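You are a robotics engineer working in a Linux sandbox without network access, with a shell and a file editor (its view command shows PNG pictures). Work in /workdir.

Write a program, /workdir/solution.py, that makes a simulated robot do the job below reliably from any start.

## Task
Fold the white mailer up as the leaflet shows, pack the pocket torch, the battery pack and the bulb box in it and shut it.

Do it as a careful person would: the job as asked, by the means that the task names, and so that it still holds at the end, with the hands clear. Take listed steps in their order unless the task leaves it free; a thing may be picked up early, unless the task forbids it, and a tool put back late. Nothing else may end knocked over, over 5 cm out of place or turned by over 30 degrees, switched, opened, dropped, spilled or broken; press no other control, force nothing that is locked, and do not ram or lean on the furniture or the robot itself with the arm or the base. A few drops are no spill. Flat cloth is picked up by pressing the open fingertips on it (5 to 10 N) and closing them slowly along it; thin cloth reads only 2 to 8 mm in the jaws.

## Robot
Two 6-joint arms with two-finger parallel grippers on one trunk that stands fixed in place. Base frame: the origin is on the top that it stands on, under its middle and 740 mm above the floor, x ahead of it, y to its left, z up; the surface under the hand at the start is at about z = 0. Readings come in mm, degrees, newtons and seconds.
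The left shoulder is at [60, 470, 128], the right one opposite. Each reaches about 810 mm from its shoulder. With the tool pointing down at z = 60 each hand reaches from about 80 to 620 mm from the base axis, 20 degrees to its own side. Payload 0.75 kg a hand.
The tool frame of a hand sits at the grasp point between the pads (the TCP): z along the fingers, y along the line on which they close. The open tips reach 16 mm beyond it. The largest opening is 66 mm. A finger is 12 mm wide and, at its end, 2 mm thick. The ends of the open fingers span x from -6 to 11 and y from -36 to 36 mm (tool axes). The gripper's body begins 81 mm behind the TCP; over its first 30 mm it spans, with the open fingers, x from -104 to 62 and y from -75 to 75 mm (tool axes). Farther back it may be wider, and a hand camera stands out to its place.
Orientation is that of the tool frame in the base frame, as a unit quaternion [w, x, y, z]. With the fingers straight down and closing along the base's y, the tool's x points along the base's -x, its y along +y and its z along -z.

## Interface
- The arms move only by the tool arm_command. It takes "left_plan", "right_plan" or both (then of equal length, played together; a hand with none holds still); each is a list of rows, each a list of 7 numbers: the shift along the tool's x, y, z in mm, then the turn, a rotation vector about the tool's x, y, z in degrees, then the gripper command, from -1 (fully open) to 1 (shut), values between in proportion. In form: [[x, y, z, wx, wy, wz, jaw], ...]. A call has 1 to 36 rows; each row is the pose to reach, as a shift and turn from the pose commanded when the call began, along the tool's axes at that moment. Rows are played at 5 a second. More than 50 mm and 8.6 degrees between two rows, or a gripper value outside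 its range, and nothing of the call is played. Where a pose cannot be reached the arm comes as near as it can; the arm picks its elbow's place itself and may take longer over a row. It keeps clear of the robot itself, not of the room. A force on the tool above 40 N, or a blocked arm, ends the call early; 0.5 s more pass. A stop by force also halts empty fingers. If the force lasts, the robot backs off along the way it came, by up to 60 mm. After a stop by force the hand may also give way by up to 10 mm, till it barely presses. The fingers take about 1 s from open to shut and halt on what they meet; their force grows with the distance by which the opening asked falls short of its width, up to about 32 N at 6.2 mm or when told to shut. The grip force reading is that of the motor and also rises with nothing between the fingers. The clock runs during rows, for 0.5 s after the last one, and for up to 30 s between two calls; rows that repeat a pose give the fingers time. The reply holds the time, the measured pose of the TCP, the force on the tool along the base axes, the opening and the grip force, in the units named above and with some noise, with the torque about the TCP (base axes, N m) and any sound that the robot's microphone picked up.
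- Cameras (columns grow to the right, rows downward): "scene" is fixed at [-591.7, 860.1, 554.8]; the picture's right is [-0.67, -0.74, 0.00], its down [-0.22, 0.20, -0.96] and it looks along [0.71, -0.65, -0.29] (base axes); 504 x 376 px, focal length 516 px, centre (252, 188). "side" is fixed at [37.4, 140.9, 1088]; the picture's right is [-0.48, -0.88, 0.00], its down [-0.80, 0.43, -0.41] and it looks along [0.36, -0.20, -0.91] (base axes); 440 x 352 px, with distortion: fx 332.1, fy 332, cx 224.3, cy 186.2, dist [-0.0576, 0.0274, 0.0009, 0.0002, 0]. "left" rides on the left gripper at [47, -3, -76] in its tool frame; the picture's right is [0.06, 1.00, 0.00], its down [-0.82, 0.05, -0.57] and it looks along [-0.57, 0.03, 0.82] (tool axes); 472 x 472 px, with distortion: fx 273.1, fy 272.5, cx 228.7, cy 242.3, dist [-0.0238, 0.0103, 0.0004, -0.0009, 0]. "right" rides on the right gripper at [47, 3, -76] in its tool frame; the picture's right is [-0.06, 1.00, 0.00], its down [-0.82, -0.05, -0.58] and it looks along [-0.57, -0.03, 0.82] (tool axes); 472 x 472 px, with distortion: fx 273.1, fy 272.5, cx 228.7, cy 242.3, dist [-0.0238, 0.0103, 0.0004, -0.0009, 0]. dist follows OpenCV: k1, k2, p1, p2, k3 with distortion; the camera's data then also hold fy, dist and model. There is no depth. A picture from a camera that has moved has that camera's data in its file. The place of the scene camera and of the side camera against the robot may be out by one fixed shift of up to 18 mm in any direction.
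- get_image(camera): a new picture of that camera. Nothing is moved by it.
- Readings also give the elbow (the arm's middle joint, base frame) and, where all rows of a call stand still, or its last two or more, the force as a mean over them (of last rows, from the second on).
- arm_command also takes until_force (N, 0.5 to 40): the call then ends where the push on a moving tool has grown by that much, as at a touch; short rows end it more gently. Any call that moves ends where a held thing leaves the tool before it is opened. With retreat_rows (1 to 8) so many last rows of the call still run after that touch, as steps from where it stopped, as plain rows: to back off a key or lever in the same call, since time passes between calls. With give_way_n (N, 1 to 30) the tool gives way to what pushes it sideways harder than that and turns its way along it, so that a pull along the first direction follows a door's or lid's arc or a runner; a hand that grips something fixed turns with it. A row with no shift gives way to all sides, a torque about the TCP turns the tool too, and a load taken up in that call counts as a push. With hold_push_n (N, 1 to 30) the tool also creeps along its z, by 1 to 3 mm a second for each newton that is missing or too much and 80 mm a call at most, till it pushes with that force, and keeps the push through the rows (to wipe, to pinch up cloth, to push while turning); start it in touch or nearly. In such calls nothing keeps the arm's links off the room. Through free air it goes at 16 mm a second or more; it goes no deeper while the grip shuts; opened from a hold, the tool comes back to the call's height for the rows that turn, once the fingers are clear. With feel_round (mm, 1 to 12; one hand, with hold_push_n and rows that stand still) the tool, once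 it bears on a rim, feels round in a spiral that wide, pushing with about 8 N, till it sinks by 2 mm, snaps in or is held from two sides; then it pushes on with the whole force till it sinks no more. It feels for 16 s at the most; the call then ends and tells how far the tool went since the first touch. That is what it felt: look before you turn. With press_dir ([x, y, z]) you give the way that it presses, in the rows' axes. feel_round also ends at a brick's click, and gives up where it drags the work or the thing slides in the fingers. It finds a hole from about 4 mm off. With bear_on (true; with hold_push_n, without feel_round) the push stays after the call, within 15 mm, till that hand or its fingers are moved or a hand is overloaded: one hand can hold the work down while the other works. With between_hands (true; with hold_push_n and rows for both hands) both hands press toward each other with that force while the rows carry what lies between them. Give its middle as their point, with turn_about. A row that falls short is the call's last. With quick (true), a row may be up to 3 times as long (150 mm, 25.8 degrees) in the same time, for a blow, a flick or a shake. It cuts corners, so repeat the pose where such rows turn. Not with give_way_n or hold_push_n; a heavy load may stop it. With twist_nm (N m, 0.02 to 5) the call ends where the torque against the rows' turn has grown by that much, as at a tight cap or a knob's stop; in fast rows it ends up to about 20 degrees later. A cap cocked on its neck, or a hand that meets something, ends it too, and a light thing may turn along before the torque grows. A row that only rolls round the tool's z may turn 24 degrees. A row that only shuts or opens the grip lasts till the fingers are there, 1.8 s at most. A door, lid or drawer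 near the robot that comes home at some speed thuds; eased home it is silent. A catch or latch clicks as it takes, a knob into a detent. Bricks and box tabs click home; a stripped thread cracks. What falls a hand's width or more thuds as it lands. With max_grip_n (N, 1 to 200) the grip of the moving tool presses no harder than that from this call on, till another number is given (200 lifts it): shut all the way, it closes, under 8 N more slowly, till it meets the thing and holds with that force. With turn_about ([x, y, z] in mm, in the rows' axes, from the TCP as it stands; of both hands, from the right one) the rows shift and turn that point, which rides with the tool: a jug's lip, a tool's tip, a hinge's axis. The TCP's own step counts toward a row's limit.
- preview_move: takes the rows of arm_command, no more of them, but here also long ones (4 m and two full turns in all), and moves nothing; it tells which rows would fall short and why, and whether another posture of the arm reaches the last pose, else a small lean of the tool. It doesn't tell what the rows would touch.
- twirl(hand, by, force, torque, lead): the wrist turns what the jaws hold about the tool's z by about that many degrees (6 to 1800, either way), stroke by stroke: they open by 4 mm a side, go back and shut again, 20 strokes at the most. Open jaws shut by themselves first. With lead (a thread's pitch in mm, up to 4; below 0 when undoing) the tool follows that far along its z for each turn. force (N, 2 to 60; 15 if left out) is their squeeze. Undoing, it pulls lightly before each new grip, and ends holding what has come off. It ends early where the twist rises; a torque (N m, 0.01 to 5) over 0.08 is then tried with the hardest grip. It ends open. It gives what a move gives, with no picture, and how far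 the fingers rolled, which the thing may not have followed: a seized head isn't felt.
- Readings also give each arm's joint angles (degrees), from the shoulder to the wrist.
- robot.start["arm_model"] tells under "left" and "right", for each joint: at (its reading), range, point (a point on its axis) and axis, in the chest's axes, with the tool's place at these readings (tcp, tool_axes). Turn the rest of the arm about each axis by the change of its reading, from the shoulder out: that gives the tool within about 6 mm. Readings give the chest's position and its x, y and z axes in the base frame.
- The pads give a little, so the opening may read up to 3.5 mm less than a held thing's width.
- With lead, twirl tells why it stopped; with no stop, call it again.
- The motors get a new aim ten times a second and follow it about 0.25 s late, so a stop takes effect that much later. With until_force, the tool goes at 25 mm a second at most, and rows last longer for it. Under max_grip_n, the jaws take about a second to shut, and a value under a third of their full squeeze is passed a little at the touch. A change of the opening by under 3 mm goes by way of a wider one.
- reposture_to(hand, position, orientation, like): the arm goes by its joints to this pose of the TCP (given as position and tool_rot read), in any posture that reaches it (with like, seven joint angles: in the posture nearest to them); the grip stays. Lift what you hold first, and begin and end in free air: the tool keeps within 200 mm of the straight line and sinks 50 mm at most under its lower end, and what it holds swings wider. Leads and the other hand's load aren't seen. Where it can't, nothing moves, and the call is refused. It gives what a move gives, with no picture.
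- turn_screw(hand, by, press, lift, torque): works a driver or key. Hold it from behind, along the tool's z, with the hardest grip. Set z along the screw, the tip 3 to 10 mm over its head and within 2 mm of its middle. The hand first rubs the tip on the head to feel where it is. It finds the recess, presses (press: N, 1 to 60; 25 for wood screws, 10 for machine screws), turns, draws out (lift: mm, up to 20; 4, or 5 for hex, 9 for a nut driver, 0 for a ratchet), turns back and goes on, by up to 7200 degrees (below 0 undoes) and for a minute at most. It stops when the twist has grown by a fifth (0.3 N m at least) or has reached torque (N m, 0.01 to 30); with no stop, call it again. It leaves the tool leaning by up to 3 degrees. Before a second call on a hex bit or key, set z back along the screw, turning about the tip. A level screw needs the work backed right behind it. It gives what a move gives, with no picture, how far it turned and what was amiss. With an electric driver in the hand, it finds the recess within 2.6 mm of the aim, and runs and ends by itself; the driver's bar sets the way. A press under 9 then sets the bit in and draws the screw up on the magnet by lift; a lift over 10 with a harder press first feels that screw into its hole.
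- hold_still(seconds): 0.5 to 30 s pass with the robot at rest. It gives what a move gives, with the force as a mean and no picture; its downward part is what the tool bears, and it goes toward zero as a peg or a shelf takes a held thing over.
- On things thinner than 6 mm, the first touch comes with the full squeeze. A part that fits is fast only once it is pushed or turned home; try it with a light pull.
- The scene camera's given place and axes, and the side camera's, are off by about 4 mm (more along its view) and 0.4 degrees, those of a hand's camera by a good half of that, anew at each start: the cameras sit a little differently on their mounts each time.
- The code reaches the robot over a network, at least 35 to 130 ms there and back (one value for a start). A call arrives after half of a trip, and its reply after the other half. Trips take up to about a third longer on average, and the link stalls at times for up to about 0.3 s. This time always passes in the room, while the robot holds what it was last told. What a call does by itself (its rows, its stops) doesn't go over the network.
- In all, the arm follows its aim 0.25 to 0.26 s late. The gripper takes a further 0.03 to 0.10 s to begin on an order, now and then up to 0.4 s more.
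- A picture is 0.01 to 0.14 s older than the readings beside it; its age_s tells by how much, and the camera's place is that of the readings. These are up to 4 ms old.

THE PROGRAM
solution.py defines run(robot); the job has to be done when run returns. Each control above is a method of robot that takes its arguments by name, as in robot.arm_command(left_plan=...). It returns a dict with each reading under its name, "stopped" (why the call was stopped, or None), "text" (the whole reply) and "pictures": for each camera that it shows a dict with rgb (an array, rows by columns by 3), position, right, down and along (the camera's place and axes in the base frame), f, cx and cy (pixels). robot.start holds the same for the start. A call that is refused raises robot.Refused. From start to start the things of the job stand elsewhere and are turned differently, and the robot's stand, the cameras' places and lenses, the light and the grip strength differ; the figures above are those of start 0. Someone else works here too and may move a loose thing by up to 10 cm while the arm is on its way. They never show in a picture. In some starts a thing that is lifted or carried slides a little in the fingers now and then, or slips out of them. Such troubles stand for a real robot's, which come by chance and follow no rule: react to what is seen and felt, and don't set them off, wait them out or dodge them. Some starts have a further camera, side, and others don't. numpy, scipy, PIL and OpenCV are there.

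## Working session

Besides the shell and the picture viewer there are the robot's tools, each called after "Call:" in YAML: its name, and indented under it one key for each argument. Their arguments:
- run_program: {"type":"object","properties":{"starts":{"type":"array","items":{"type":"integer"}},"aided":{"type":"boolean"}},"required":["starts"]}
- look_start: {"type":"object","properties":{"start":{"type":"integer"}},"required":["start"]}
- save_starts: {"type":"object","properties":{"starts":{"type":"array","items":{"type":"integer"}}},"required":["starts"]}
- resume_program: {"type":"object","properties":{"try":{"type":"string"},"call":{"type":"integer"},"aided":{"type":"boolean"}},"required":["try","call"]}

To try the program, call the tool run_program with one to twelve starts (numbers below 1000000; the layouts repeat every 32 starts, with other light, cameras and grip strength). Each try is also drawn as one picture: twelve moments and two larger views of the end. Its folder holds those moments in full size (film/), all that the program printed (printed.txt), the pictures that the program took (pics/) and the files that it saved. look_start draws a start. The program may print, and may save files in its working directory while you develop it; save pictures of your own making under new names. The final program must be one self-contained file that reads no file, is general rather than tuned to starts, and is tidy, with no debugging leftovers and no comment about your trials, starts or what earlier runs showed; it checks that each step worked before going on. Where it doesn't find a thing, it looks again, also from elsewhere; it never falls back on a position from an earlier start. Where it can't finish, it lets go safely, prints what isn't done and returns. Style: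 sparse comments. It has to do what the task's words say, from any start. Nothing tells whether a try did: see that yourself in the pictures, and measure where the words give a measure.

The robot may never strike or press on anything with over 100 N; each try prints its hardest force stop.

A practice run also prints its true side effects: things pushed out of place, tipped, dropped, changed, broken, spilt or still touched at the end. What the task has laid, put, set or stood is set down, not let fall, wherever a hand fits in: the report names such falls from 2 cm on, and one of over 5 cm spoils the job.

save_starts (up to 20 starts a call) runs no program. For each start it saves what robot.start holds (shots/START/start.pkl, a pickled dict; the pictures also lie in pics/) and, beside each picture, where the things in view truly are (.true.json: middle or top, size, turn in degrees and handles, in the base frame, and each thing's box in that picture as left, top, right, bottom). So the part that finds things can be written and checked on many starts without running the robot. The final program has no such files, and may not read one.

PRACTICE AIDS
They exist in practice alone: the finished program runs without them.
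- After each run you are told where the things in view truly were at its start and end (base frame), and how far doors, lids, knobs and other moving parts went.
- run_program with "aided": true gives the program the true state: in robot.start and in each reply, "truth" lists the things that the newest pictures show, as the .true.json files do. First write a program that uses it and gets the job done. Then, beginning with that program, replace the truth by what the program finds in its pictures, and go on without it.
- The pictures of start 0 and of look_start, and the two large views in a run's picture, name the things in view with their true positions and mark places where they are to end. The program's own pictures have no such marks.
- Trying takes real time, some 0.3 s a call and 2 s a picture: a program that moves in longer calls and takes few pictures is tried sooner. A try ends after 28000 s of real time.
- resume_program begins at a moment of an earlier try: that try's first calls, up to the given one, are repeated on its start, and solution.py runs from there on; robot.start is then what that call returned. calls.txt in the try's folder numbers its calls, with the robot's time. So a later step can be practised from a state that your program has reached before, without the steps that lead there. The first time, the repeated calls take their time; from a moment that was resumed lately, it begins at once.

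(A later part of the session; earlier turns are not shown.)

```bash
cd /workdir; cat src/e_job.py
```

```text
# ---------------------------------------------------------------- the job

CENTRE = np.array([0, 50, 0])


def sprung(peak):
    """Where a crease comes to rest after it has been bent to the peak."""
    return .55 * (peak - 9)


def on_flap(angle, radius, along=0, behind=CARD / 2):
    """A point on the outer face of a flap at that angle, in its crease's frame."""
    return np.array([radius * cos(angle) + behind * sin(angle), along, radius * sin(angle) - behind * cos(angle)])


class Job(Rig):
    def __init__(self, robot):
        super().__init__(robot)
        self.places, self.shots = [], []

    def note(self, what):
        pass

    def near(self, side):
        """The arm at that end of the mailer."""
        return self.left if side * self.M[1, 0] > 0 else self.right

    def bearing(self, arm, point):
        return deg(np.arctan2(*(point - arm.root)[1::-1]))

    def gaze(self, arm, R, target, distance):
        return pose(R, target - R @ apply(arm.mount, EZ * distance))

    def viewpoints(self, arm, target, distance, ways=None):
        """Tool poses whose camera looks at the target along one of the ways (azimuth, tilt)."""
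        ways = ways or [(self.bearing(arm, target), tilt) for tilt in (5, 25)]
        return [pose(aim(*way, spin), target) @ pose(None, -EZ * distance) @ inv(arm.mount)
                for way in ways for spin in range(0, 360, 45)]

    def stand(self, arm, poses, opening=None):
        mate = self.other(arm)
        around = np.r_[self.card(), mate.spheres(mate.q, 'all')]
        _, path = self.choose(arm, [[T, T] for T in poses], around, 'all')
        self.go(arm, path[0], opening)

    def park(self, arm):
        side = np.sign(arm.root[1])
        self.stand(arm, [tool(aim(-20 * side, 0, roll), [340, 380 * side, 170]) for roll in (0, 90, -90)])

    def calibrate(self, arms):
        """Learns the joints' and cameras' errors from pictures of the flat blank."""
        self.places.append(self.M)
        for arm in arms:
            target = apply(self.M, CENTRE)
            target += unit((arm.root - target) * [1, 1, 0]) * np.clip(norm(arm.root - target) - 520, 0, 130)
            for tilt, roll, distance in ((12, 0, 260), (15, 70, 220), (25, 140, 230), (25, -140, 230), (15, -70, 220)):
                try:
                    self.stand(arm, [self.gaze(arm, aim(self.bearing(arm, target), tilt + more, roll), target, distance + far)
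                                     for more in (0, 12, -20) for far in (0, 30)], 66)
                except Trouble:
                    continue
                view = self.picture(arm)
                fit = Fit([view], self.M, self.angles, slide=(.01,) * 3, camera=(30, 6), reaches=(40, 30, 20, 14, 8, 5, 3, 3))
                self.note(f'view {fit.matched} {fit.share:.2f}')
                if fit.matched > 90 and fit.share > .6:
                    covariance = 4 * fit.covariance[3:, 3:] + np.diag(np.repeat([.4, .1], 3) ** 2)
                    self.shots.append((view, fit.cameras[0], np.linalg.inv(np.linalg.cholesky(covariance)), len(self.places) - 1))
            self.park(arm)
        views = [[s[0] for s in self.shots if s[0].arm is arm] for arm in self.arms]
        shifts = [camera_shift(v, arm.given_mount) if v else np.zeros(3) for arm, v in zip(self.arms, views)]
        spread = np.r_[np.tile([1, .6, .6, 2, 1.2, 3, .5, .5, .5, .25, .25, .25], 2), np.tile([20, 20, 6], len(self.places))]

        def adopt(x):
            v = x * spread
            for arm, shift, own in zip(self.arms, shifts, v[:24].reshape(2, 12)):
                arm.offset, arm.mount = own[:6], pose(None, shift + own[6:9]) @ arm.given_mount @ pose(rot(own[9:]))
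            return [M @ planar(*d) for M, d in zip(self.places, v[24:].reshape(-1, 3))]

        def errors(x):
            places = adopt(x)
            return np.concatenate([W @ delta(C, inv(places[k]) @ w.arm.true_pose(w.q) @ w.arm.mount)
                                   for w, C, W, k in self.shots] + [x])

        best = least_squares(errors, np.zeros(len(spread)), loss='soft_l1', f_scale=2, max_nfev=12)
        self.places = adopt(best.x)
        self.M = self.places[-1]
        self.note(f'cal {best.cost:.0f} {len(self.shots)} {self.left.offset} {self.right.offset}')

    def look(self, arm, free=(), slide=(8, 8, 3), reaches=(16, 10, 6, 4, 3)):
        fit = Fit([self.picture(arm)], self.M, self.angles, free, slide, reaches=reaches)
        if fit.matched > 30 and fit.share > .4:
            self.M, self.angles = fit.M, fit.angles
        self.note(f'look {fit.matched} {fit.share:.2f} ' + ' '.join(f'{n}~{fit.angles[n]:.0f}' for n in dict(free)))
        return fit

    def hold(self, arm, spots, work, changes=()):
        """Presses the mailer down with both fingertips, out of the way of the other hand's work.

        A spot is (x, y, the way the hand points over the mailer, opening)."""
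        mate = self.other(arm)
        around = np.concatenate([self.card(*changes)] + [mate.spheres(q, 'all') for q in [mate.q, *work]])
        options, before = [], arm.opening
        for (x, y, azimuth, arm.opening), tilt, roll in itertools.product(spots, (10, 20, 30, 40), (0, 180)):
            T = self.M @ tool(aim(azimuth, tilt, roll), [x, y, CARD + 5 * sin(tilt) - 1])
            options.append([raised(T, 25), T])
        k, path = self.choose(arm, options, around, 'roots')
        opening, arm.opening = arm.opening, before
        self.go(arm, path[0], opening)
        self.settle(arm)
        self.move(arm, options[k][1], mm=6)
        self.bear(18, arm)
        self.note(f'hold {spots[k // 8]} {k % 8 // 2 * 10 + 10} {k % 2 * 180} cost {self.cost:.0f}')

    def let_go(self, arm):
        arm.press = 0
        self.move(arm, raised(arm.goal, 45))

    def work(self, arm, plan, variants, opening, holder=None, changes=(), free=()):
        """Brings the hand to the start of a plan, with the other one holding the mailer, and plans anew from there."""
        before, arm.opening = arm.opening, opening
        k, path = self.choose(arm, [plan(v) for v in variants], np.zeros((0, 4)) if holder else None)
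        self.note(f'work {variants[k]} cost {self.cost:.0f}')
        if holder:
            self.hold(self.other(arm), holder, path, changes)
        arm.opening = before
        self.go(arm, path[0], opening)
        self.settle(arm)
        self.look(arm, free)
        return plan(variants[k])

    def measure(self, arm, name, guesses):
        """Looks for the angle of a crease, starting from each of the guesses."""
        view = self.picture(arm)
        fit = max((Fit([view], self.M, {**self.angles, name: a}, {name: 8}, (12, 12, 4), reaches=(30, 20, 12, 6, 4, 3)) for a in guesses), key=lambda f: f.matched)
        self.M, self.angles = fit.M, fit.angles
        self.note(f'look {fit.matched} {fit.share:.2f} {name}~{fit.angles[name]:.0f} {np.array(fit.support[name])}')
        return fit.angles[name]

    def prise(self, arm, name, length, along, peak=55):
        """Raises a flat flap: one fingertip stands by its crease, the other pinches its cut edge and lifts it."""
        def plan(finger):
            H = self.M @ crease(name, self.angles)
            return [H @ tool(aim(180, tilt - a, 90 * finger), [length - 61, along, z], w, finger) for a, z, w in track]

        track = [(0, 25, 66), (0, .5, 66), (0, .5, 63), *[(a, .5, 60) for a in (0, 0, 0, 0, 0, 2, 5, 8, *np.linspace(12, peak, 9))]]
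        for tilt in (2.4, 2.9, 2, 2.6, 3.2):
            poses = self.work(arm, plan, (1, -1), 66)
            self.move(arm, *poses[:2], mm=6)
            self.bear(8, arm)
            self.follow({arm: poses[2:10]}, openings=[45] * 8, max_grip_n=6)
            arm.press = 13
            self.follow({arm: poses[10:]})
            self.note(f'prised {arm.width}')
            self.grip(arm, 66, max_grip_n=200)
            arm.press = 0
            self.move(arm, raised(poses[-1], 20), raised(poses[0], 45), degrees=8)
            self.settle(arm, 3)
            if self.measure(arm, name, (0, 12, 24)) > 12:
                return
        raise Trouble(f'the {name} flap does not come up')

    def sweep(self, arm, name, along, track, opening, holder, changes, turns=(0, 20, -20)):
        """Poses that push a raised flap over with a fingertip; the track gives its angle, radius and tilt."""
        def plan(variant):
            turn, finger = variant
            H = self.M @ crease(name, self.angles)
            return [H @ tool(aim(180 + turn, tilt, 90 * finger), np.maximum(on_flap(a, r, along, 3), [-999, -999, 3]), opening, -finger)
                    for a, r, tilt in track]

        return self.work(arm, plan, list(itertools.product(turns, (1, -1))), opening, holder, changes)

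    def fold_front(self, arm):
        self.prise(arm, 'front', 62.5, 40)
        track = [(25, 85, 45), (0, 75, 45), (3, 53, 45)] + [(a, 53 - a / 25, 45) for a in range(15, 166, 15)]
        poses = self.sweep(arm, 'front', 30, track, 0, [(15, 38, -90, 66)], [{'front': a} for a in (60, 120, 150)])
        self.move(arm, *poses[:3], mm=6)
        self.note('under')
        for dwell in (0, 3, 10, 30, 30, 30):
            self.move(arm, *poses[3:11], mm=10, rest=2)
            self.note('over')
            if dwell:
                self.call('hold_still', seconds=dwell)
            self.note(f'dwelt {dwell}#')
            self.move(arm, *poses[10:3:-1], mm=15, rest=3)
            self.note('rel')
        self.move(arm, raised(poses[0], 50))
        self.angles.update({'front': 88})
        self.note('front done#')
        self.let_go(self.other(arm))
        self.park(self.other(arm))
        self.survey(arm, {'front': 8, 'front ear+': 10, 'front ear-': 10})

    def fold_back(self):
        arm, holder = self.left, self.right
        self.prise(arm, 'tuck', 56.8, 0)
        track = [(10, 240, 40), (0, 230, 40), (2, 205, 40), (8, 205, 40), (22, 202, 40), (40, 198, 40), (63, 191, 40), (90, 179, 40),
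                 (110, 168, 42), (126, 157, 46), (140, 147, 50)]
        spots = [(143, -10, 180, 66), (170, 0, 180, 66)]
        poses = self.sweep(arm, 'back', -35, track, 66, spots, [{'back': a, 'lid': b} for a, b in ((35, 35), (50, 55), (65, 72), (110, 39), (130, 39), (170, -40))])
        self.move(arm, *poses[:3], mm=6)
        self.note('under')
        for i in range(3, len(poses), 2):
            self.move(arm, *poses[i:i + 2], mm=15)
            self.note(f'lid {track[i + 1]}#')
        self.move(arm, *poses[:5:-1], mm=25)
        self.move(arm, raised(poses[0], 110), rest=1)
        self.angles.update(back=33, lid=39)
        self.note('lid done#')
        self.look(arm, {'back': 8, 'lid': 10, 'tuck': 8}, reaches=(40, 30, 20, 12, 6, 4, 3))
        track = [(25, 130, 52), (10, 90, 52), (17, 52, 52)] + [(a, 50 - a / 40, 55) for a in range(30, 166, 15)]
        poses = self.sweep(arm, 'back', -60, track, 0, None, (), (0, 15, -15))
        self.move(arm, *poses[:3], mm=8)
        self.note('under#')
        for i in range(3, len(poses), 2):
            self.move(arm, *poses[i:i + 2], mm=10)
            self.note(f'back {track[min(i + 1, len(track) - 1)]}#')
        self.call('hold_still', seconds=10)
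        self.note('dwelt#')
        self.move(arm, *poses[:5:-1], mm=15)
        self.move(arm, raised(poses[0], 30), rest=1)
        self.angles.update({'back': 88, 'lid': 0, 'back ear+': -14, 'back ear-': -14})
        self.note('back done#')
        self.let_go(holder)

    def slide(self, goal, spots):
        """Slides the mailer to the goal with a fingertip of each named arm on its spot."""
        hub = np.mean([[*spot, 0] for spot in spots.values()], 0)
        A, B = self.M @ pose(None, hub), goal @ pose(None, hub)
        n = int(max(*np.divide(gap(A, B), (10, 3)))) + 2
        tracks, starts, around = {}, {}, self.card()
        for arm, spot in spots.items():
            points = [apply(blend(A, B, t), ([*spot, CARD] - hub) * [1 + .02 * t, 1 + .02 * t, 1]) for t in np.linspace(0, 1, n)]
            options = [[tool(aim(self.bearing(arm, p) + turn, tilt, roll), p + EZ * sin(tilt) * (5 if roll % 180 == 0 else 2))
                        for p in points] for turn, tilt, roll in itertools.product((0, 40, -40), (0, 20, 35), (0, 90, -90))]
            before, arm.opening = arm.opening, 0
            try:
                k, path = self.choose(arm, [[raised(o[0], 25), *o[::4], o[-1]] for o in options], around, 'roots', 25)
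            finally:
                arm.opening = before
            tracks[arm], starts[arm] = options[k], path[0]
            around = np.concatenate([around] + [arm.spheres(q) for q in path])
        for arm in spots:
            self.go(arm, starts[arm], 0)
            self.settle(arm)
        self.follow({arm: [raised(t[0], z) for z in (15, 6, -1)] for arm, t in tracks.items()})
        self.bear(8, *spots)
        self.follow({arm: [raised(T, -1) for T in t + t[-1:]] for arm, t in tracks.items()})
        for arm in spots:
            arm.press = 0
        self.M = goal
        self.note('slid')
        self.follow({arm: [raised(t[-1], z) for z in (3, 12, 30)] for arm, t in tracks.items()})

    def turn(self, goal):
        """Slides the mailer to the goal with both hands, on the flat spots that they reach best."""
        flat = [(x, y) for x, y in ((0, 245), (0, 165), (0, -85), (185, 0), (-185, 0), (120, 0), (-120, 0), (108, -80), (-108, -80), (0, 0))
                if y < 50 or not self.angles.get('back')]

        def effort(pair):
            return sum(norm(apply(M, [*spot, 0]) - arm.root) ** 3 for M in (self.M, goal) for arm, spot in zip(self.arms, pair))

        for pair in sorted((p for p in itertools.permutations(flat, 2) if norm(np.subtract(*p)) > 200), key=effort)[:10]:
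            try:
                self.note(f'work {pair}')
                return self.slide(goal, dict(zip(self.arms, pair)))
            except Trouble:
                continue
        raise Trouble('the hands cannot turn the mailer')

    def survey(self, arm, free=()):
        target = apply(self.M, [0, 20, 20])
        self.stand(arm, self.viewpoints(arm, target, 270), 66)
        return self.look(arm, free, (20, 20, 8), (40, 30, 20, 14, 8, 5, 3))
```

```bash
cd /workdir; cat src/c_see.py; cat dev/hx.py dev/x1.py dev/x2.py dev/fk.py dev/fake.py dev/sheet.py dev/lg.py mk.sh dev/build.py dev/sol.py
```

```text
# ---------------------------------------------------------------- pictures

FINGER_OUTLINE = np.array([[19.8, 14.8, -29.7], [9, .25, 16.2], [-.7, -.35, 15.3], [-20.1, 6.05, -24.2]])


class View:
    """A picture with the camera's pose in the base frame."""

    def __init__(self, cam, C):
        self.cam, self.C = cam, C
        rgb = cam['rgb'].astype(np.float32)
        self.red = gaussian_filter(rgb[..., 0], .7)
        soft = cv2.GaussianBlur(rgb, (0, 0), 1)
        dark = ((soft.max(2) < 95) & (soft[..., 1] < 1.17 * soft[..., 0] + 4)).astype(np.uint8)
        block = np.ones((11, 11), np.uint8)
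        self.robot = cv2.dilate(cv2.morphologyEx(dark, cv2.MORPH_OPEN, block), block)

    def edges(self, C, angles, reach):
        """Seeks the step from the white face to what is beside it, across each cut edge in sight."""
        up = folded(angles, EDGE_PANEL, np.tile(EZ, (len(EDGE_AT), 1)), 0)
        facing = ((C[:3, 3] - folded(angles, EDGE_PANEL, EDGE_AT)) * up).sum(1)
        local = EDGE_AT + np.sign(facing)[:, None] * EZ * CARD / 2
        P, out = folded(angles, EDGE_PANEL, local), folded(angles, EDGE_PANEL, EDGE_OUT, 0)
        Pc = apply(inv(C), P)
        uv = project(self.cam, Pc)
        t = project(self.cam, apply(inv(C), P + np.cross(up, out) / 2)) - uv
        n = t[:, ::-1] * [1, -1] / (norm(t, axis=1)[:, None] + 1e-9)
        n *= np.sign(((project(self.cam, apply(inv(C), P + out / 2)) - uv) * n).sum(1))[:, None]
        ok = (Pc[:, 2] > 20) & (np.abs(facing) > .15 * norm(Pc, axis=1)) & (sample(self.robot, uv, 0, 1) == 0)
        ok[ok] = ~hidden(angles, C[:3, 3], P[ok], EDGE_PANEL[ok])
        uv, n = uv[ok], n[ok]
        s = np.arange(-reach - 1, reach + 1.01, .5)
        line = uv[:, None] + n[:, None] * s[:, None]
        profile, s = sample(self.red, line), s[2:-2]
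        step = (profile[:, :-4] - profile[:, 4:]) * (sample(self.robot, line, 0, 1)[:, 2:-2] == 0)
        j = ((np.minimum(step, 60) + .2 * step) * (1 - .5 * (s / reach) ** 2)).argmax(1).clip(1, len(s) - 2)
        a, b, c = (step[np.arange(len(j)), j + k] for k in (-1, 0, 1))
        offset = s[j] + .5 * np.clip((a - c) / (2 * (a - 2 * b + c) - 1e-6), -1, 1)
        return EDGE_PANEL[ok], local[ok], n, (uv * n).sum(1) + offset, (b > 22) & (a > 0) & (c > 0)


class Fit:
    """Fits the mailer's place, the free creases (name: spread in degrees) and small camera errors to views."""

    def __init__(self, views, M, angles, free=(), slide=(8, 8, 3), camera=(.8, .25), reaches=(16, 10, 6, 4, 3)):
        free = dict(free)
        spread = np.r_[slide, list(free.values()), np.tile(np.repeat(camera, 3), len(views))]
        x, k = np.zeros(len(spread)), 3 + len(free)

        def state(x):
            v = x * spread
            place = M @ planar(*v[:3])
            bent = {**angles, **{name: angles.get(name, 0) + d for name, d in zip(free, v[3:])}}
            return place, bent, [nudge(inv(place) @ w.C, d) for w, d in zip(views, v[k:].reshape(-1, 6))]

        def errors(x):
            _, bent, cams = state(x)
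            return np.concatenate([(project(w.cam, apply(inv(C), folded(bent, panel, P))) * n).sum(1) - target
                                   for w, C, (panel, P, n, target, _) in zip(views, cams, found)])

        for reach in reaches:
            _, bent, cams = state(x)
            found = [w.edges(C, bent, reach) for w, C in zip(views, cams)]
            clear = np.concatenate([f[4] for f in found])
            for _ in range(3):
                r = errors(x)
                J = np.stack([(errors(x + 1e-3 * e) - r) * 1e3 for e in np.eye(len(x))], 1)
                weight = clear / (1 + (5 * r / reach) ** 2) * (2 / reach) ** 2
                A = J.T @ (J * weight[:, None]) + np.eye(len(x))
                x = x - np.linalg.solve(A, J.T @ (weight * r) + x)
        self.M, self.angles, self.cameras = state(x)
        self.covariance = np.linalg.inv(A) * np.outer(spread, spread)
        self.doubt = dict(zip(free, np.sqrt(np.diag(self.covariance))[3:]))
        matched, panel = clear & (np.abs(errors(x)) < 1.2), np.concatenate([f[0] for f in found])
        self.matched, self.share = matched.sum(), matched.sum() / max(1, len(matched))
        self.support = {name: (matched[panel == i].sum(), (panel == i).sum()) for i, name in enumerate(PANELS)}


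def camera_shift(views, mount):
    """How far a hand's camera sits from its given place, from the outlines of the open fingers."""
    points, ways = [], []
    for side in (-1, 1):
        f = (FINGER_OUTLINE + [0, 33, 0]) * [1, side, 1]
        for k, parts in enumerate((np.linspace(.3, .93, 8), (.3, .5, .7), np.linspace(.07, .9, 8))):
            points += [f[k] + (f[k + 1] - f[k]) * t for t in parts]
            ways += [unit(f[k + 1] - f[k]) * side] * len(parts)
    points, shift = np.array(points), np.zeros(3)
    image = gaussian_filter(np.max([w.cam['rgb'][..., 1] for w in views], 0).astype(np.float32), .7)

    def pixels(P):
        return project(views[0].cam, apply(inv(mount), P))

    for reach in (22, 14, 8, 4, 3):
        uv = pixels(points - shift)
        t = pixels(points + ways - shift) - uv
        n = t[:, ::-1] * [-1, 1] / norm(t, axis=1)[:, None]
        s = np.arange(-reach - 1, reach + 1.01, .25)
        profile = sample(image, uv[:, None] + n[:, None] * s[:, None])
        step = (profile[:, 8:] - profile[:, :-8]) * np.sign(np.median(profile[:, -1] - profile[:, 0]))
        step *= np.minimum(profile[:, 8:], profile[:, :-8]) < 110
        target, clear = (uv * n).sum(1) + s[4:-4][step.argmax(1)], step.max(1) > 20
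        shift = least_squares(lambda d: np.r_[((pixels(points - d) * n).sum(1) - target) * clear, d / 2.5],
                              shift, loss='cauchy', f_scale=reach / 5).x
    return shift


from sol import *
import pickle,glob,time,os
np.set_printoptions(suppress=True,precision=1,linewidth=250)
NM={'front wall':'front','back wall':'back','lid':'lid','tuck flap':'tuck'}
for a,t in (('left','-'),('right','+')):
    NM.update({f'{a} back ear':'back ear'+t,f'{a} front ear':'front ear'+t,f'{a} lid wing':'wing'+t,f'{a} outer wall':'outer'+t,f'{a} wall top':'rim'+t,f'{a} inner wall':'inner'+t})
def SH(n): return n.replace('back ear','be').replace('front ear','fe').replace('outer','o').replace('inner','i').replace('rim','r').replace('wing','w')
def S(v): return '('+','.join(str(int(round(x))) for x in v)+')'
def out(*a):
    with open('dbg.txt','a') as f: print(*a,file=f)
def truth(r,name='white mailer'):
    t=[t for t in r.get('truth',[]) if t['name']==name]; return t[0] if t else None
def tangles(r): return {NM[t['name'][13:]]:t['now'] for t in r.get('truth',[]) if t['name'][13:] in NM}
def tpose(r,name='white mailer'):
    m=truth(r,name); return planar(*m['centre'][:2],m['yaw']) if m else None
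class Dev(Job):
    def __init__(s,robot):
        s.log=[]; s.n=0; s.ta={}; s.shown={}; s.last=None; s.tag=''; super().__init__(robot)
    def call(s,name,**k):
        r=super().call(name,**k); s.n+=1; s.ta.update(tangles(r))
        if 'hand' in k: s.last=k['hand']
        for h in ('left','right'):
            if h+'_plan' in k: s.last=h
        s.log.append(dict(n=s.n,name=name,args=k if name!='arm_command' else None,r=r,M=s.M,ang=dict(s.angles),ta=dict(s.ta),tag=s.tag,arms={a.name:dict(q=a.q,want=a.want,off=a.offset,X=a.mount,X0=a.given_mount,T=a.at,width=a.width) for a in s.arms}))
        t=r.get('text','')
        snd=[l for l in t.split('\n') if any(w in l for w in ('sound','heard','click','thud','short by','out of reach'))]
        if r.get('stopped') or snd: out(f'  {s.n} !!',r.get('stopped') or '',*[l[:150] for l in snd])
        return r
    def note(s,what):
        s.tag=what.strip('#')
        if what.endswith('#'): s.call('get_image',camera=getattr(s,'cam','scene'))
        r=s.log[-1]['r'] if s.log else {}; o=f'{s.n:3d} {s.tag}:'
        if getattr(s,'quiet',None) and what.startswith(s.quiet): return
        for k,v in sorted(s.ta.items()):
            if abs(v-s.shown.get(k,0))>1.5: o+=f' {SH(k)}={v:.0f}'; s.shown[k]=v
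        m=truth(r)
        if m and s.M is not None: o+=f" M{S([*apply(inv(s.M),m['centre'])[:2],wrap(m['yaw']-yaw_of(s.M))])}"+(f" t{m['tilt']}" if m['tilt'] else '')
        if s.last and s.M is not None and not what.startswith(('look','work','view','cal')):
            a=getattr(s,s.last); I=inv(s.M); o+=f' {a.name[0]}{S(apply(I@a.at,[4,0,16]))} e{S(I[:3,:3]@(a.at-a.goal)[:3,3])} F{S(I[:3,:3]@a.force)}'
        out(o)
    def mark(s,name):
        robot,log=s.robot,s.log; s.robot=None; s.log=[]; pickle.dump(s,open(f'mark_{name}.pkl','wb')); s.robot,s.log=robot,log; out('MARK',name,s.n,'clock',[e['r']['clock'] for e in log if 'clock' in e['r']][-1:])
    def save(s): pickle.dump(s.log,open('log.pkl','wb'))
def restore(robot,run,name):
    j=pickle.load(open(glob.glob(f'/workdir/runs/{run}*/mark_{name}.pkl')[0],'rb')); j.robot=robot
    j.call('hold_still',seconds=.5)
    for a in j.arms: a.sent=None; a.press=getattr(a,'press',0)
    return j
from hx import *
def run(robot):
    j=Dev(robot); L,R=j.arms
    try:
        j.M=tpose(robot.start); j.calibrate([R,L])
        j.slide(planar(240,-170,yaw_of(j.M)),{R:(0,0)}); j.survey(R)
        j.turn(planar(215,-125,0)); j.park(L); j.survey(R); j.mark('placed')
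        j.fold_back(); j.park(L); j.survey(R,{'back':10,'lid':15}); j.mark('back')
    finally: j.save()
from hx import *
def run(robot):
    j=restore(robot,'019','placed'); L,R=j.arms
    try:
        j.turn(planar(225,-110,0)); j.park(L); j.survey(R)
        j.fold_front(R); j.park(R); j.mark('front')
        j.fold_back(); j.park(L); j.survey(R,{'back':10,'lid':15}); j.mark('back')
    finally: j.save()
import sys,importlib,json
from hx import *
import hx
class Fake:
    class Refused(Exception): pass
    def __init__(s,n):
        s.start=pickle.load(open(f'/workdir/shots/{n}/start.pkl','rb')); s.start['truth']=json.load(open(f'/workdir/shots/{n}/pics/000_side.true.json'))['things']; s.t=0
def call(s,name,**k):
    f=s.robot; s.n+=1
    if name=='arm_command': f.t+=.6+.2*len(k.get('left_plan',k.get('right_plan')))
    if name=='reposture_to': f.t+=2
    for h in ('left','right'):
        if h+'_plan' in k or k.get('hand')==h: s.last=h
    for a in s.arms: a.q=a.want
    if s.last:
        a=getattr(s,s.last); m=s.other(a); c=s.clearance(a,[a.q],m.spheres(m.q,'all'),None)[0]
        if c<0: print('   close',s.n,a.name,round(c))
    r=dict(text='',stopped=None,clock=f.t); s.log.append(dict(r=r)); return r
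if __name__=='__main__':
    os.chdir('/tmp'); Dev.call=call; hx.out=print
    def look(s,*a,**k): s.n+=1
    Dev.look=look; Dev.measure=lambda s,a,n,g:s.angles.update({n:g[-1]}) or g[-1]; Dev.calibrate=lambda s,a:[s.park(x) for x in a]; Dev.save=lambda s:None; Dev.quiet=tuple(sys.argv[3].split(',')) if len(sys.argv)>3 else None
    f=Fake(int(sys.argv[2])); t=time.time(); importlib.import_module(sys.argv[1]).run(f); print('time',round(f.t),'cpu',round(time.time()-t))
import pickle,sys,importlib,os
from core import *
import dbg
class Fake:
    class Refused(Exception): pass
    def __init__(s,n):
        import json
        s.start=pickle.load(open(f'/workdir/shots/{n}/start.pkl','rb')); s.start['truth']=json.load(open(f'/workdir/shots/{n}/pics/000_side.true.json'))['things']
        s.a={h:Arm(s.start,h) for h in HANDS}; s.t=0; s.n=0; s.warn=set()
    def reply(s):
        r=dict(s.start,pictures={},clock=s.t,text='',truth=[]); s.n+=1
        for h,a in s.a.items():
            q=a.ik(a.cmd,a.q)[0]; a.q=q; q=q-a.sag(q)-DRAG*a.way; T=a.fk(q); x,y,z,w=Rot.from_matrix(T[:3,:3]).as_quat()
            r[h+'_position']=T[:3,3]; r[h+'_tool_rot']=[w,x,y,z]; r[h+'_joint angles']=list(np.insert(deg(q),2,0)); r[h+'_width']=33*(1-a.jaw)
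        return r
    def step(s,a,T):
        q,e=a.ik(T,a.q); a.way=np.clip(a.way+(q-a.q)/DRAG,-1,1)
        for bad,m in ((e>1,'reach'),(abs(q[4])<rad(10),'singular'),(q[1]<rad(-16),'shoulder back'),(np.abs(q-a.q).max()>rad(16),'fast')):
            if bad and (s.n,a.h,m) not in s.warn: s.warn.add((s.n,a.h,m)); print('   WARN',s.n+1,a.h,m,deg(q))
        a.q=q; a.cmd=T
    def arm_command(s,**k):
        for h,a in s.a.items():
            P=k.get(h+'_plan')
            if P:
                assert len(P)<=36; T0=a.cmd; n=len(P)
                for row in P: s.step(a,T0@pose(rotv(rad(row[3:6])),row[:3])); a.jaw=row[6]
        s.t+=n*.2+.6; return s.reply()
    def reposture_to(s,hand,position,orientation,like):
        w,x,y,z=orientation; a=s.a[hand]; a.cmd=pose(Rot.from_quat([x,y,z,w]).as_matrix(),position); a.q=a.ik(a.cmd,rad(np.array(like))[J6])[0]; s.t+=2; return s.reply()
    def hold_still(s,seconds): s.t+=seconds; return s.reply()
    def get_image(s,camera): s.n+=1; return dict(pictures={camera:s.start['pictures'][camera]},text='',stopped=None)
if __name__=='__main__':
    os.chdir('/tmp'); Bot.view=lambda s,a,**k:s.snap(a.h); Bot.calibrate=lambda s:0; dbg.say=lambda *a:None
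    f=Fake(int(sys.argv[2])); importlib.import_module(sys.argv[1]).run(f); print('time',round(f.t),'calls',f.n)
import sys
from hx import *
cv2.imwrite('/workdir/pics/a.png',np.zeros((8,8,3),np.uint8))
run=sorted(glob.glob('/workdir/runs/'+sys.argv[1]+'*'))[-1]; L=pickle.load(open(run+'/log.pkl','rb'))
E=[e for e in L if e['name']=='get_image']
sel=eval('E'+sys.argv[2]) if sys.argv[2][0]=='[' else [e for e in E if str(e['n']) in sys.argv[2].split(',')]
w=int(sys.argv[3]) if len(sys.argv)>3 else 400; nc=int(sys.argv[4]) if len(sys.argv)>4 else 4
ims=[]
for e in sel:
    name=e['args']['camera']; cam=e['r']['pictures'][name]; im=cam['rgb']
    if name in('left','right'): im=im[::-1,::-1]
    elif e['M'] is not None:
        c=apply(inv(camera_pose(cam)),apply(e['M'],[0,20,60])); u=project(cam,c); r=int(cam['f']*float(os.environ.get('R',240))/c[2]); im=cv2.getRectSubPix(np.ascontiguousarray(im),(2*r,2*r),tuple(map(float,u)))
    im=cv2.resize(im,(w,w),interpolation=cv2.INTER_CUBIC); cv2.putText(im,f"{e['n']} {name[:2]} {e['tag']}",(4,16),0,.5,(255,0,0),1); ims.append(im)
while len(ims)%nc: ims.append(ims[0]*0)
cv2.imwrite('/workdir/pics/a.png',np.vstack([np.hstack(ims[i:i+nc]) for i in range(0,len(ims),nc)])[...,::-1])
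import sys
from hx import *
run=sorted(glob.glob('/workdir/runs/'+sys.argv[1]+'*'))[-1]; L=pickle.load(open(run+'/log.pkl','rb'))
for e in L:
    r=e['r']
    if not int(sys.argv[2])<=e['n']<=int(sys.argv[3]) or 'left_position' not in r: continue
    I=inv(e['M']); o=f"{e['n']} {e['name'][:3]} {e['tag'][:12]}"
    for h,a in e['arms'].items():
        if len(sys.argv)>4 and h[0]!=sys.argv[4]: continue
        o+=f" | {h[0]} {apply(I@a['T'],[4,0,16])} F{S(I[:3,:3]@r[h+'_ft_force'])} q{S(a['q'])} dq{a['want']-a['q']} w{a['width']:.0f}"
    m=truth(r); print(o,S(apply(I,m['centre'])) if m else '',r['stopped'] or '')
#!/bin/bash
cat > /workdir/solution.py <<EOF
import sys; sys.path.insert(0,'/workdir/dev'); sys.dont_write_bytecode=True
from $1 import run
EOF
import glob
def source(): return ''.join(open(f).read() for f in sorted(glob.glob('/workdir/src/?_*.py')))
if __name__=='__main__': open('/workdir/solution.py','w').write(source())
from build import source
open('/tmp/sol_all.py','w').write(source()); exec(compile(source(),'/tmp/sol_all.py','exec'))
```

View /workdir/start0/pics/000_scene.png

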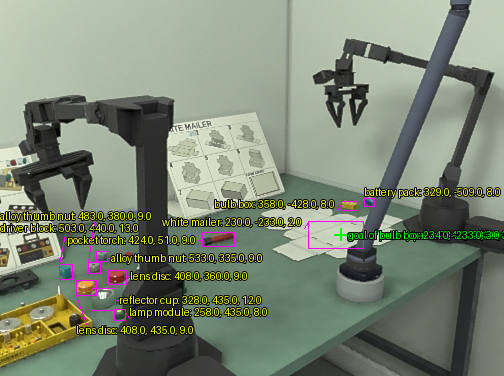

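Call:
resume_program:
  try: "019_start2"
  call: 41
  aided: true

```text
start 2: the program ran to its end; ended at 347 s after 129 calls; force stops 0; side effects: none; picture: runs/029_start2/film.png
truly, at the start (base frame, mm): white mailer middle [247.0, -228.0, 2.0], turned -22.0 degrees; pocket torch middle [390.0, 185.0, 9.0], turned -54.0 degrees; white mailer inside top [249.0, -225.0, 3.0], turned -22.0 degrees; battery pack middle [231.0, -447.0, 8.0], turned 1.0 degrees; bulb box middle [353.0, -453.0, 8.0], turned 112.0 degrees; white mailer tuck flap middle [340.0, -2.0, 2.0], turned to -0.0 degrees (shut 90.0, open 0.0); white mailer lid middle [311.0, -74.0, 2.0], turned to -0.0 degrees (shut 90.0, open 0.0); white mailer left lid wing middle [218.0, -36.0, 2.0], turned to 0.0 degrees (shut 90.0, open 0.0); white mailer back wall middle [279.0, -150.0, 2.0], turned to -0.0 degrees (shut 90.0, open 0.0); white mailer left back ear middle [179.0, -111.0, 2.0], turned to 0.0 degrees (shut 90.0, open 0.0); white mailer right lid wing middle [403.0, -112.0, 2.0], turned to 0.0 degrees (shut 90.0, open 0.0); white mailer right front ear middle [316.0, -346.0, 2.0], turned to -0.0 degrees (shut 90.0, open 0.0); white mailer right back ear middle [379.0, -193.0, 2.0], turned to 0.0 degrees (shut 90.0, open 0.0); white mailer right inner wall middle [422.0, -300.0, 2.0], turned to 0.0 degrees (shut 90.0, open 0.0); white mailer right wall top middle [391.0, -287.0, 2.0], turned to 0.0 degrees (shut 90.0, open 0.0); white mailer right outer wall middle [358.0, -274.0, 2.0], turned to -0.0 degrees (shut 90.0, open 0.0)
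truly, at the end (base frame, mm): white mailer middle [233.0, -137.0, 2.0], turned 0.0 degrees; pocket torch middle [390.0, 185.0, 9.0], turned -54.0 degrees; battery pack middle [231.0, -447.0, 8.0], turned 1.0 degrees; bulb box middle [353.0, -453.0, 8.0], turned 112.0 degrees; white mailer tuck flap middle [233.0, -168.0, 158.0], turned to 22.1 degrees (shut 90.0, open 0.0); white mailer lid middle [234.0, -112.0, 105.0], turned to 41.5 degrees (shut 90.0, open 0.0); white mailer left lid wing middle [133.0, -112.0, 104.0], turned to 0.1 degrees (shut 90.0, open 0.0); white mailer front wall middle [233.0, -206.0, 28.0], turned to 58.4 degrees (shut 90.0, open 0.0); white mailer right lid wing middle [334.0, -113.0, 104.0], turned to 0.2 degrees (shut 90.0, open 0.0); white mailer left front ear middle [125.0, -205.0, 27.0], turned to 0.1 degrees (shut 90.0, open 0.0); reflector cup middle [328.0, 360.0, 12.0], turned -90.0 degrees; white mailer back wall middle [234.0, -83.0, 33.0], turned to 86.6 degrees (shut 90.0, open 0.0); reflector cup middle [328.0, 435.0, 12.0], turned -90.0 degrees; lens disc middle [408.0, 360.0, 9.0], turned -90.0 degrees; white mailer left back ear middle [126.0, -82.0, 32.0], turned to -0.7 degrees (shut 90.0, open 0.0); lens disc middle [408.0, 435.0, 9.0], turned -90.0 degrees
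truly, parts that move: white mailer tuck flap turns from 90 (shut) to 0 (open) degrees: -0 at the start, -0 to 35.3 on the way, 22.1 at the end; white mailer lid turns from 90 (shut) to 0 (open) degrees: -0 at the start, -0.1 to 94.9 on the way, 41.5 at the end; white mailer left lid wing turns from 90 (shut) to 0 (open) degrees: 0 at the start, 0 to 0.1 on the way, 0.1 at the end; white mailer back wall turns from 90 (shut) to 0 (open) degrees: -0 at the start, -0 to 141.4 on the way, 86.6 at the end; white mailer left back ear turns from 90 (shut) to 0 (open) degrees: 0 at the start, -10.8 to 0 on the way, -0.7 at the end; white mailer right lid wing turns from 90 (shut) to 0 (open) degrees: 0 at the start, 0 to 0.2 on the way, 0.2 at the end; white mailer right front ear turns from 90 (shut) to 0 (open) degrees: -0 at the start, -0 to -0 on the way, 0 at the end; white mailer right back ear turns from 90 (shut) to 0 (open) degrees: 0 at the start, -10.8 to 0 on the way, -0.7 at the end
```

```bash
cd /workdir; cat runs/029*/dbg.txt; python3 dev/sheet.py 029 '[-20:]' 280 5
```

```text
 42 work ((0, 245), (-108, -80)): M(2,2,-1)
 51 slid: M(4,-10,-4) r(-111,-83,2) e(-2,0,0) F(-3,-5,8)
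 56 look 399 1.00 : M(3,1,0)
 56 work -1 cost 5: M(3,1,0)
 61 look 147 0.97 : M(3,2,0)
 65 prised 60.1: front=54 M(3,4,0) r(42,-70,28) e(2,2,2) F(-1,-5,13)
 68 look 132 0.98 front~21 [3 3]: front=22 M(3,1,0)
 68 work (20, 1) cost 13: M(3,1,0)
 74 hold (15, 38, -90, 66) 30 180 cost 4: M(3,0,0) l(15,36,7) e(0,-2,2) F(1,-1,14)
 80 look 142 0.97 : M(1,3,0)
 81 under: M(1,3,0) r(30,-108,4) e(0,-2,0) F(-4,-6,4)
 82 over: back=2 front=117 M(1,3,0) t2 r(32,-35,43) e(2,-4,-2) F(-2,-8,1)
 83 dwelt 0: M(1,3,0) t2 r(32,-35,43) e(2,-4,-2) F(-2,-8,1)
 84 rel: back=0 front=59 M(1,4,0) r(30,-100,24) e(0,-1,-1) F(1,0,2)
 85 over: front=118 M(1,4,0) r(31,-33,44) e(1,-2,0) F(-3,-6,2)
 87 dwelt 3: M(1,4,0) r(31,-32,44) e(1,-1,0) F(-3,-6,2)
 88 rel: front=68 M(1,4,0) r(30,-99,24) e(0,0,-1) F(1,1,2)
 89 over: front=117 M(1,4,0) r(31,-33,45) e(1,-2,1) F(-3,-6,2)
 91 dwelt 10: M(1,4,0) r(31,-32,45) e(1,-1,0) F(-3,-5,1)
 92 rel: front=69 M(1,4,0) r(29,-100,24) e(-1,-1,0) F(0,1,3)
 93 over: front=118 M(1,4,0) r(32,-33,45) e(2,-2,1) F(-3,-6,2)
 95 dwelt 30: front=119 M(1,4,0) r(32,-31,45) e(2,0,0) F(-2,-5,1)
 96 rel: front=70 M(1,4,0) r(30,-99,25) e(0,0,0) F(1,1,2)
 97 over: front=118 M(1,4,0) r(31,-32,45) e(1,-1,0) F(-3,-6,2)
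 99 dwelt 30: front=120 M(1,4,0) r(32,-30,45) e(2,1,0) F(-2,-5,1)
100 rel: front=71 M(1,4,0) r(30,-100,26) e(0,-1,1) F(0,1,3)
101 over: front=118 M(1,4,0) r(31,-32,45) e(1,-1,0) F(-3,-6,2)
103 dwelt 30: front=120 M(1,4,0) r(31,-30,44) e(1,1,-1) F(-2,-5,1)
104 rel: front=71 M(1,4,0) r(30,-99,25) e(0,0,1) F(0,1,3)
106 front done: M(1,4,0) r(31,-131,85) e(1,0,1) F(-1,1,-4)
111 look 337 0.99 front~88 front ear+~0 front ear-~0: M(3,2,0)
MARK front 112 clock [266.2]
112 work -1 cost 5: M(3,2,0)
115 look 71 1.00 : M(0,2,0)
119 prised 47.3: tuck=21 M(1,0,0) l(0,230,23) e(0,-1,-2) F(-1,3,9)
122 look 68 0.96 tuck~20 [42 44]: M(0,2,0)
122 work (0, -1) cost 3: M(0,2,0)
126 hold (170, 0, 180, 66) 20 180 cost 3: M(0,2,0) r(171,0,6) e(1,0,2) F(3,2,18)
130 look 112 0.91 : M(-1,1,0)
131 under: M(-1,1,0) l(35,233,26) e(1,1,0) F(-4,5,1)
133 lid (22, 202, 40): back=10 lid=8 tuck=24 M(-1,1,0) t1 l(35,218,92) e(0,2,-3) F(2,1,-5)
135 lid (63, 191, 40): back=36 lid=28 tuck=35 M(-1,1,0) l(35,118,190) e(0,2,-2) F(-4,8,-2)
137 lid (110, 168, 42): back=60 lid=62 tuck=30 M(-1,1,0) l(36,-25,185) e(1,1,2) F(-5,12,-2)
139 lid (140, 147, 50): lid=95 M(-1,1,0) l(36,-79,128) e(1,1,4) F(0,0,4)
142 lid done: back=27 lid=47 tuck=22 M(-1,1,0) l(36,264,171) e(1,0,0) F(4,-4,1)
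143 look 60 0.86 back~28 lid~47 tuck~22: M(-1,5,-1)
143 work (-15, -1) cost 26: M(-1,5,-1)
148 look 0 0.00 : M(-1,5,-1)
150 under: lid=51 M(-1,5,-1) l(62,107,15) e(2,4,1) F(-7,12,6)
152 back (45, 48.875, 55): back=49 lid=48 M(-1,5,-1) l(62,91,33) e(2,2,-1) F(-2,4,-4)
154 back (75, 48.125, 55): back=69 M(-1,5,-1) t2 l(65,74,43) e(5,6,-4) F(-6,11,2)
156 back (105, 47.375, 55): back=103 o+=-2 M(-1,5,-1) l(67,50,45) e(7,6,-3) F(-6,11,1)
158 back (135, 46.625, 55): back=134 front=63 lid=37 o+=-0 M(-1,5,-1) l(68,28,35) e(8,6,-1) F(-6,13,3)
160 back (165, 45.875, 55): back=140 be+=-6 be-=-6 front=60 lid=30 M(3,-12,3) l(70,11,34) e(10,2,18) F(-9,18,14)
162 dwelt: back=141 be+=-11 be-=-11 lid=28 M(3,-12,3) l(71,10,33) e(10,1,16) F(-7,16,12)
165 back done: back=88 be+=-1 be-=-1 lid=42 M(3,-12,3) l(61,171,82) e(1,0,-2) F(6,-5,-4)
170 look 46 0.14 back~90 lid~5: M(2,-12,3)
MARK back 170 clock [347.4]
```

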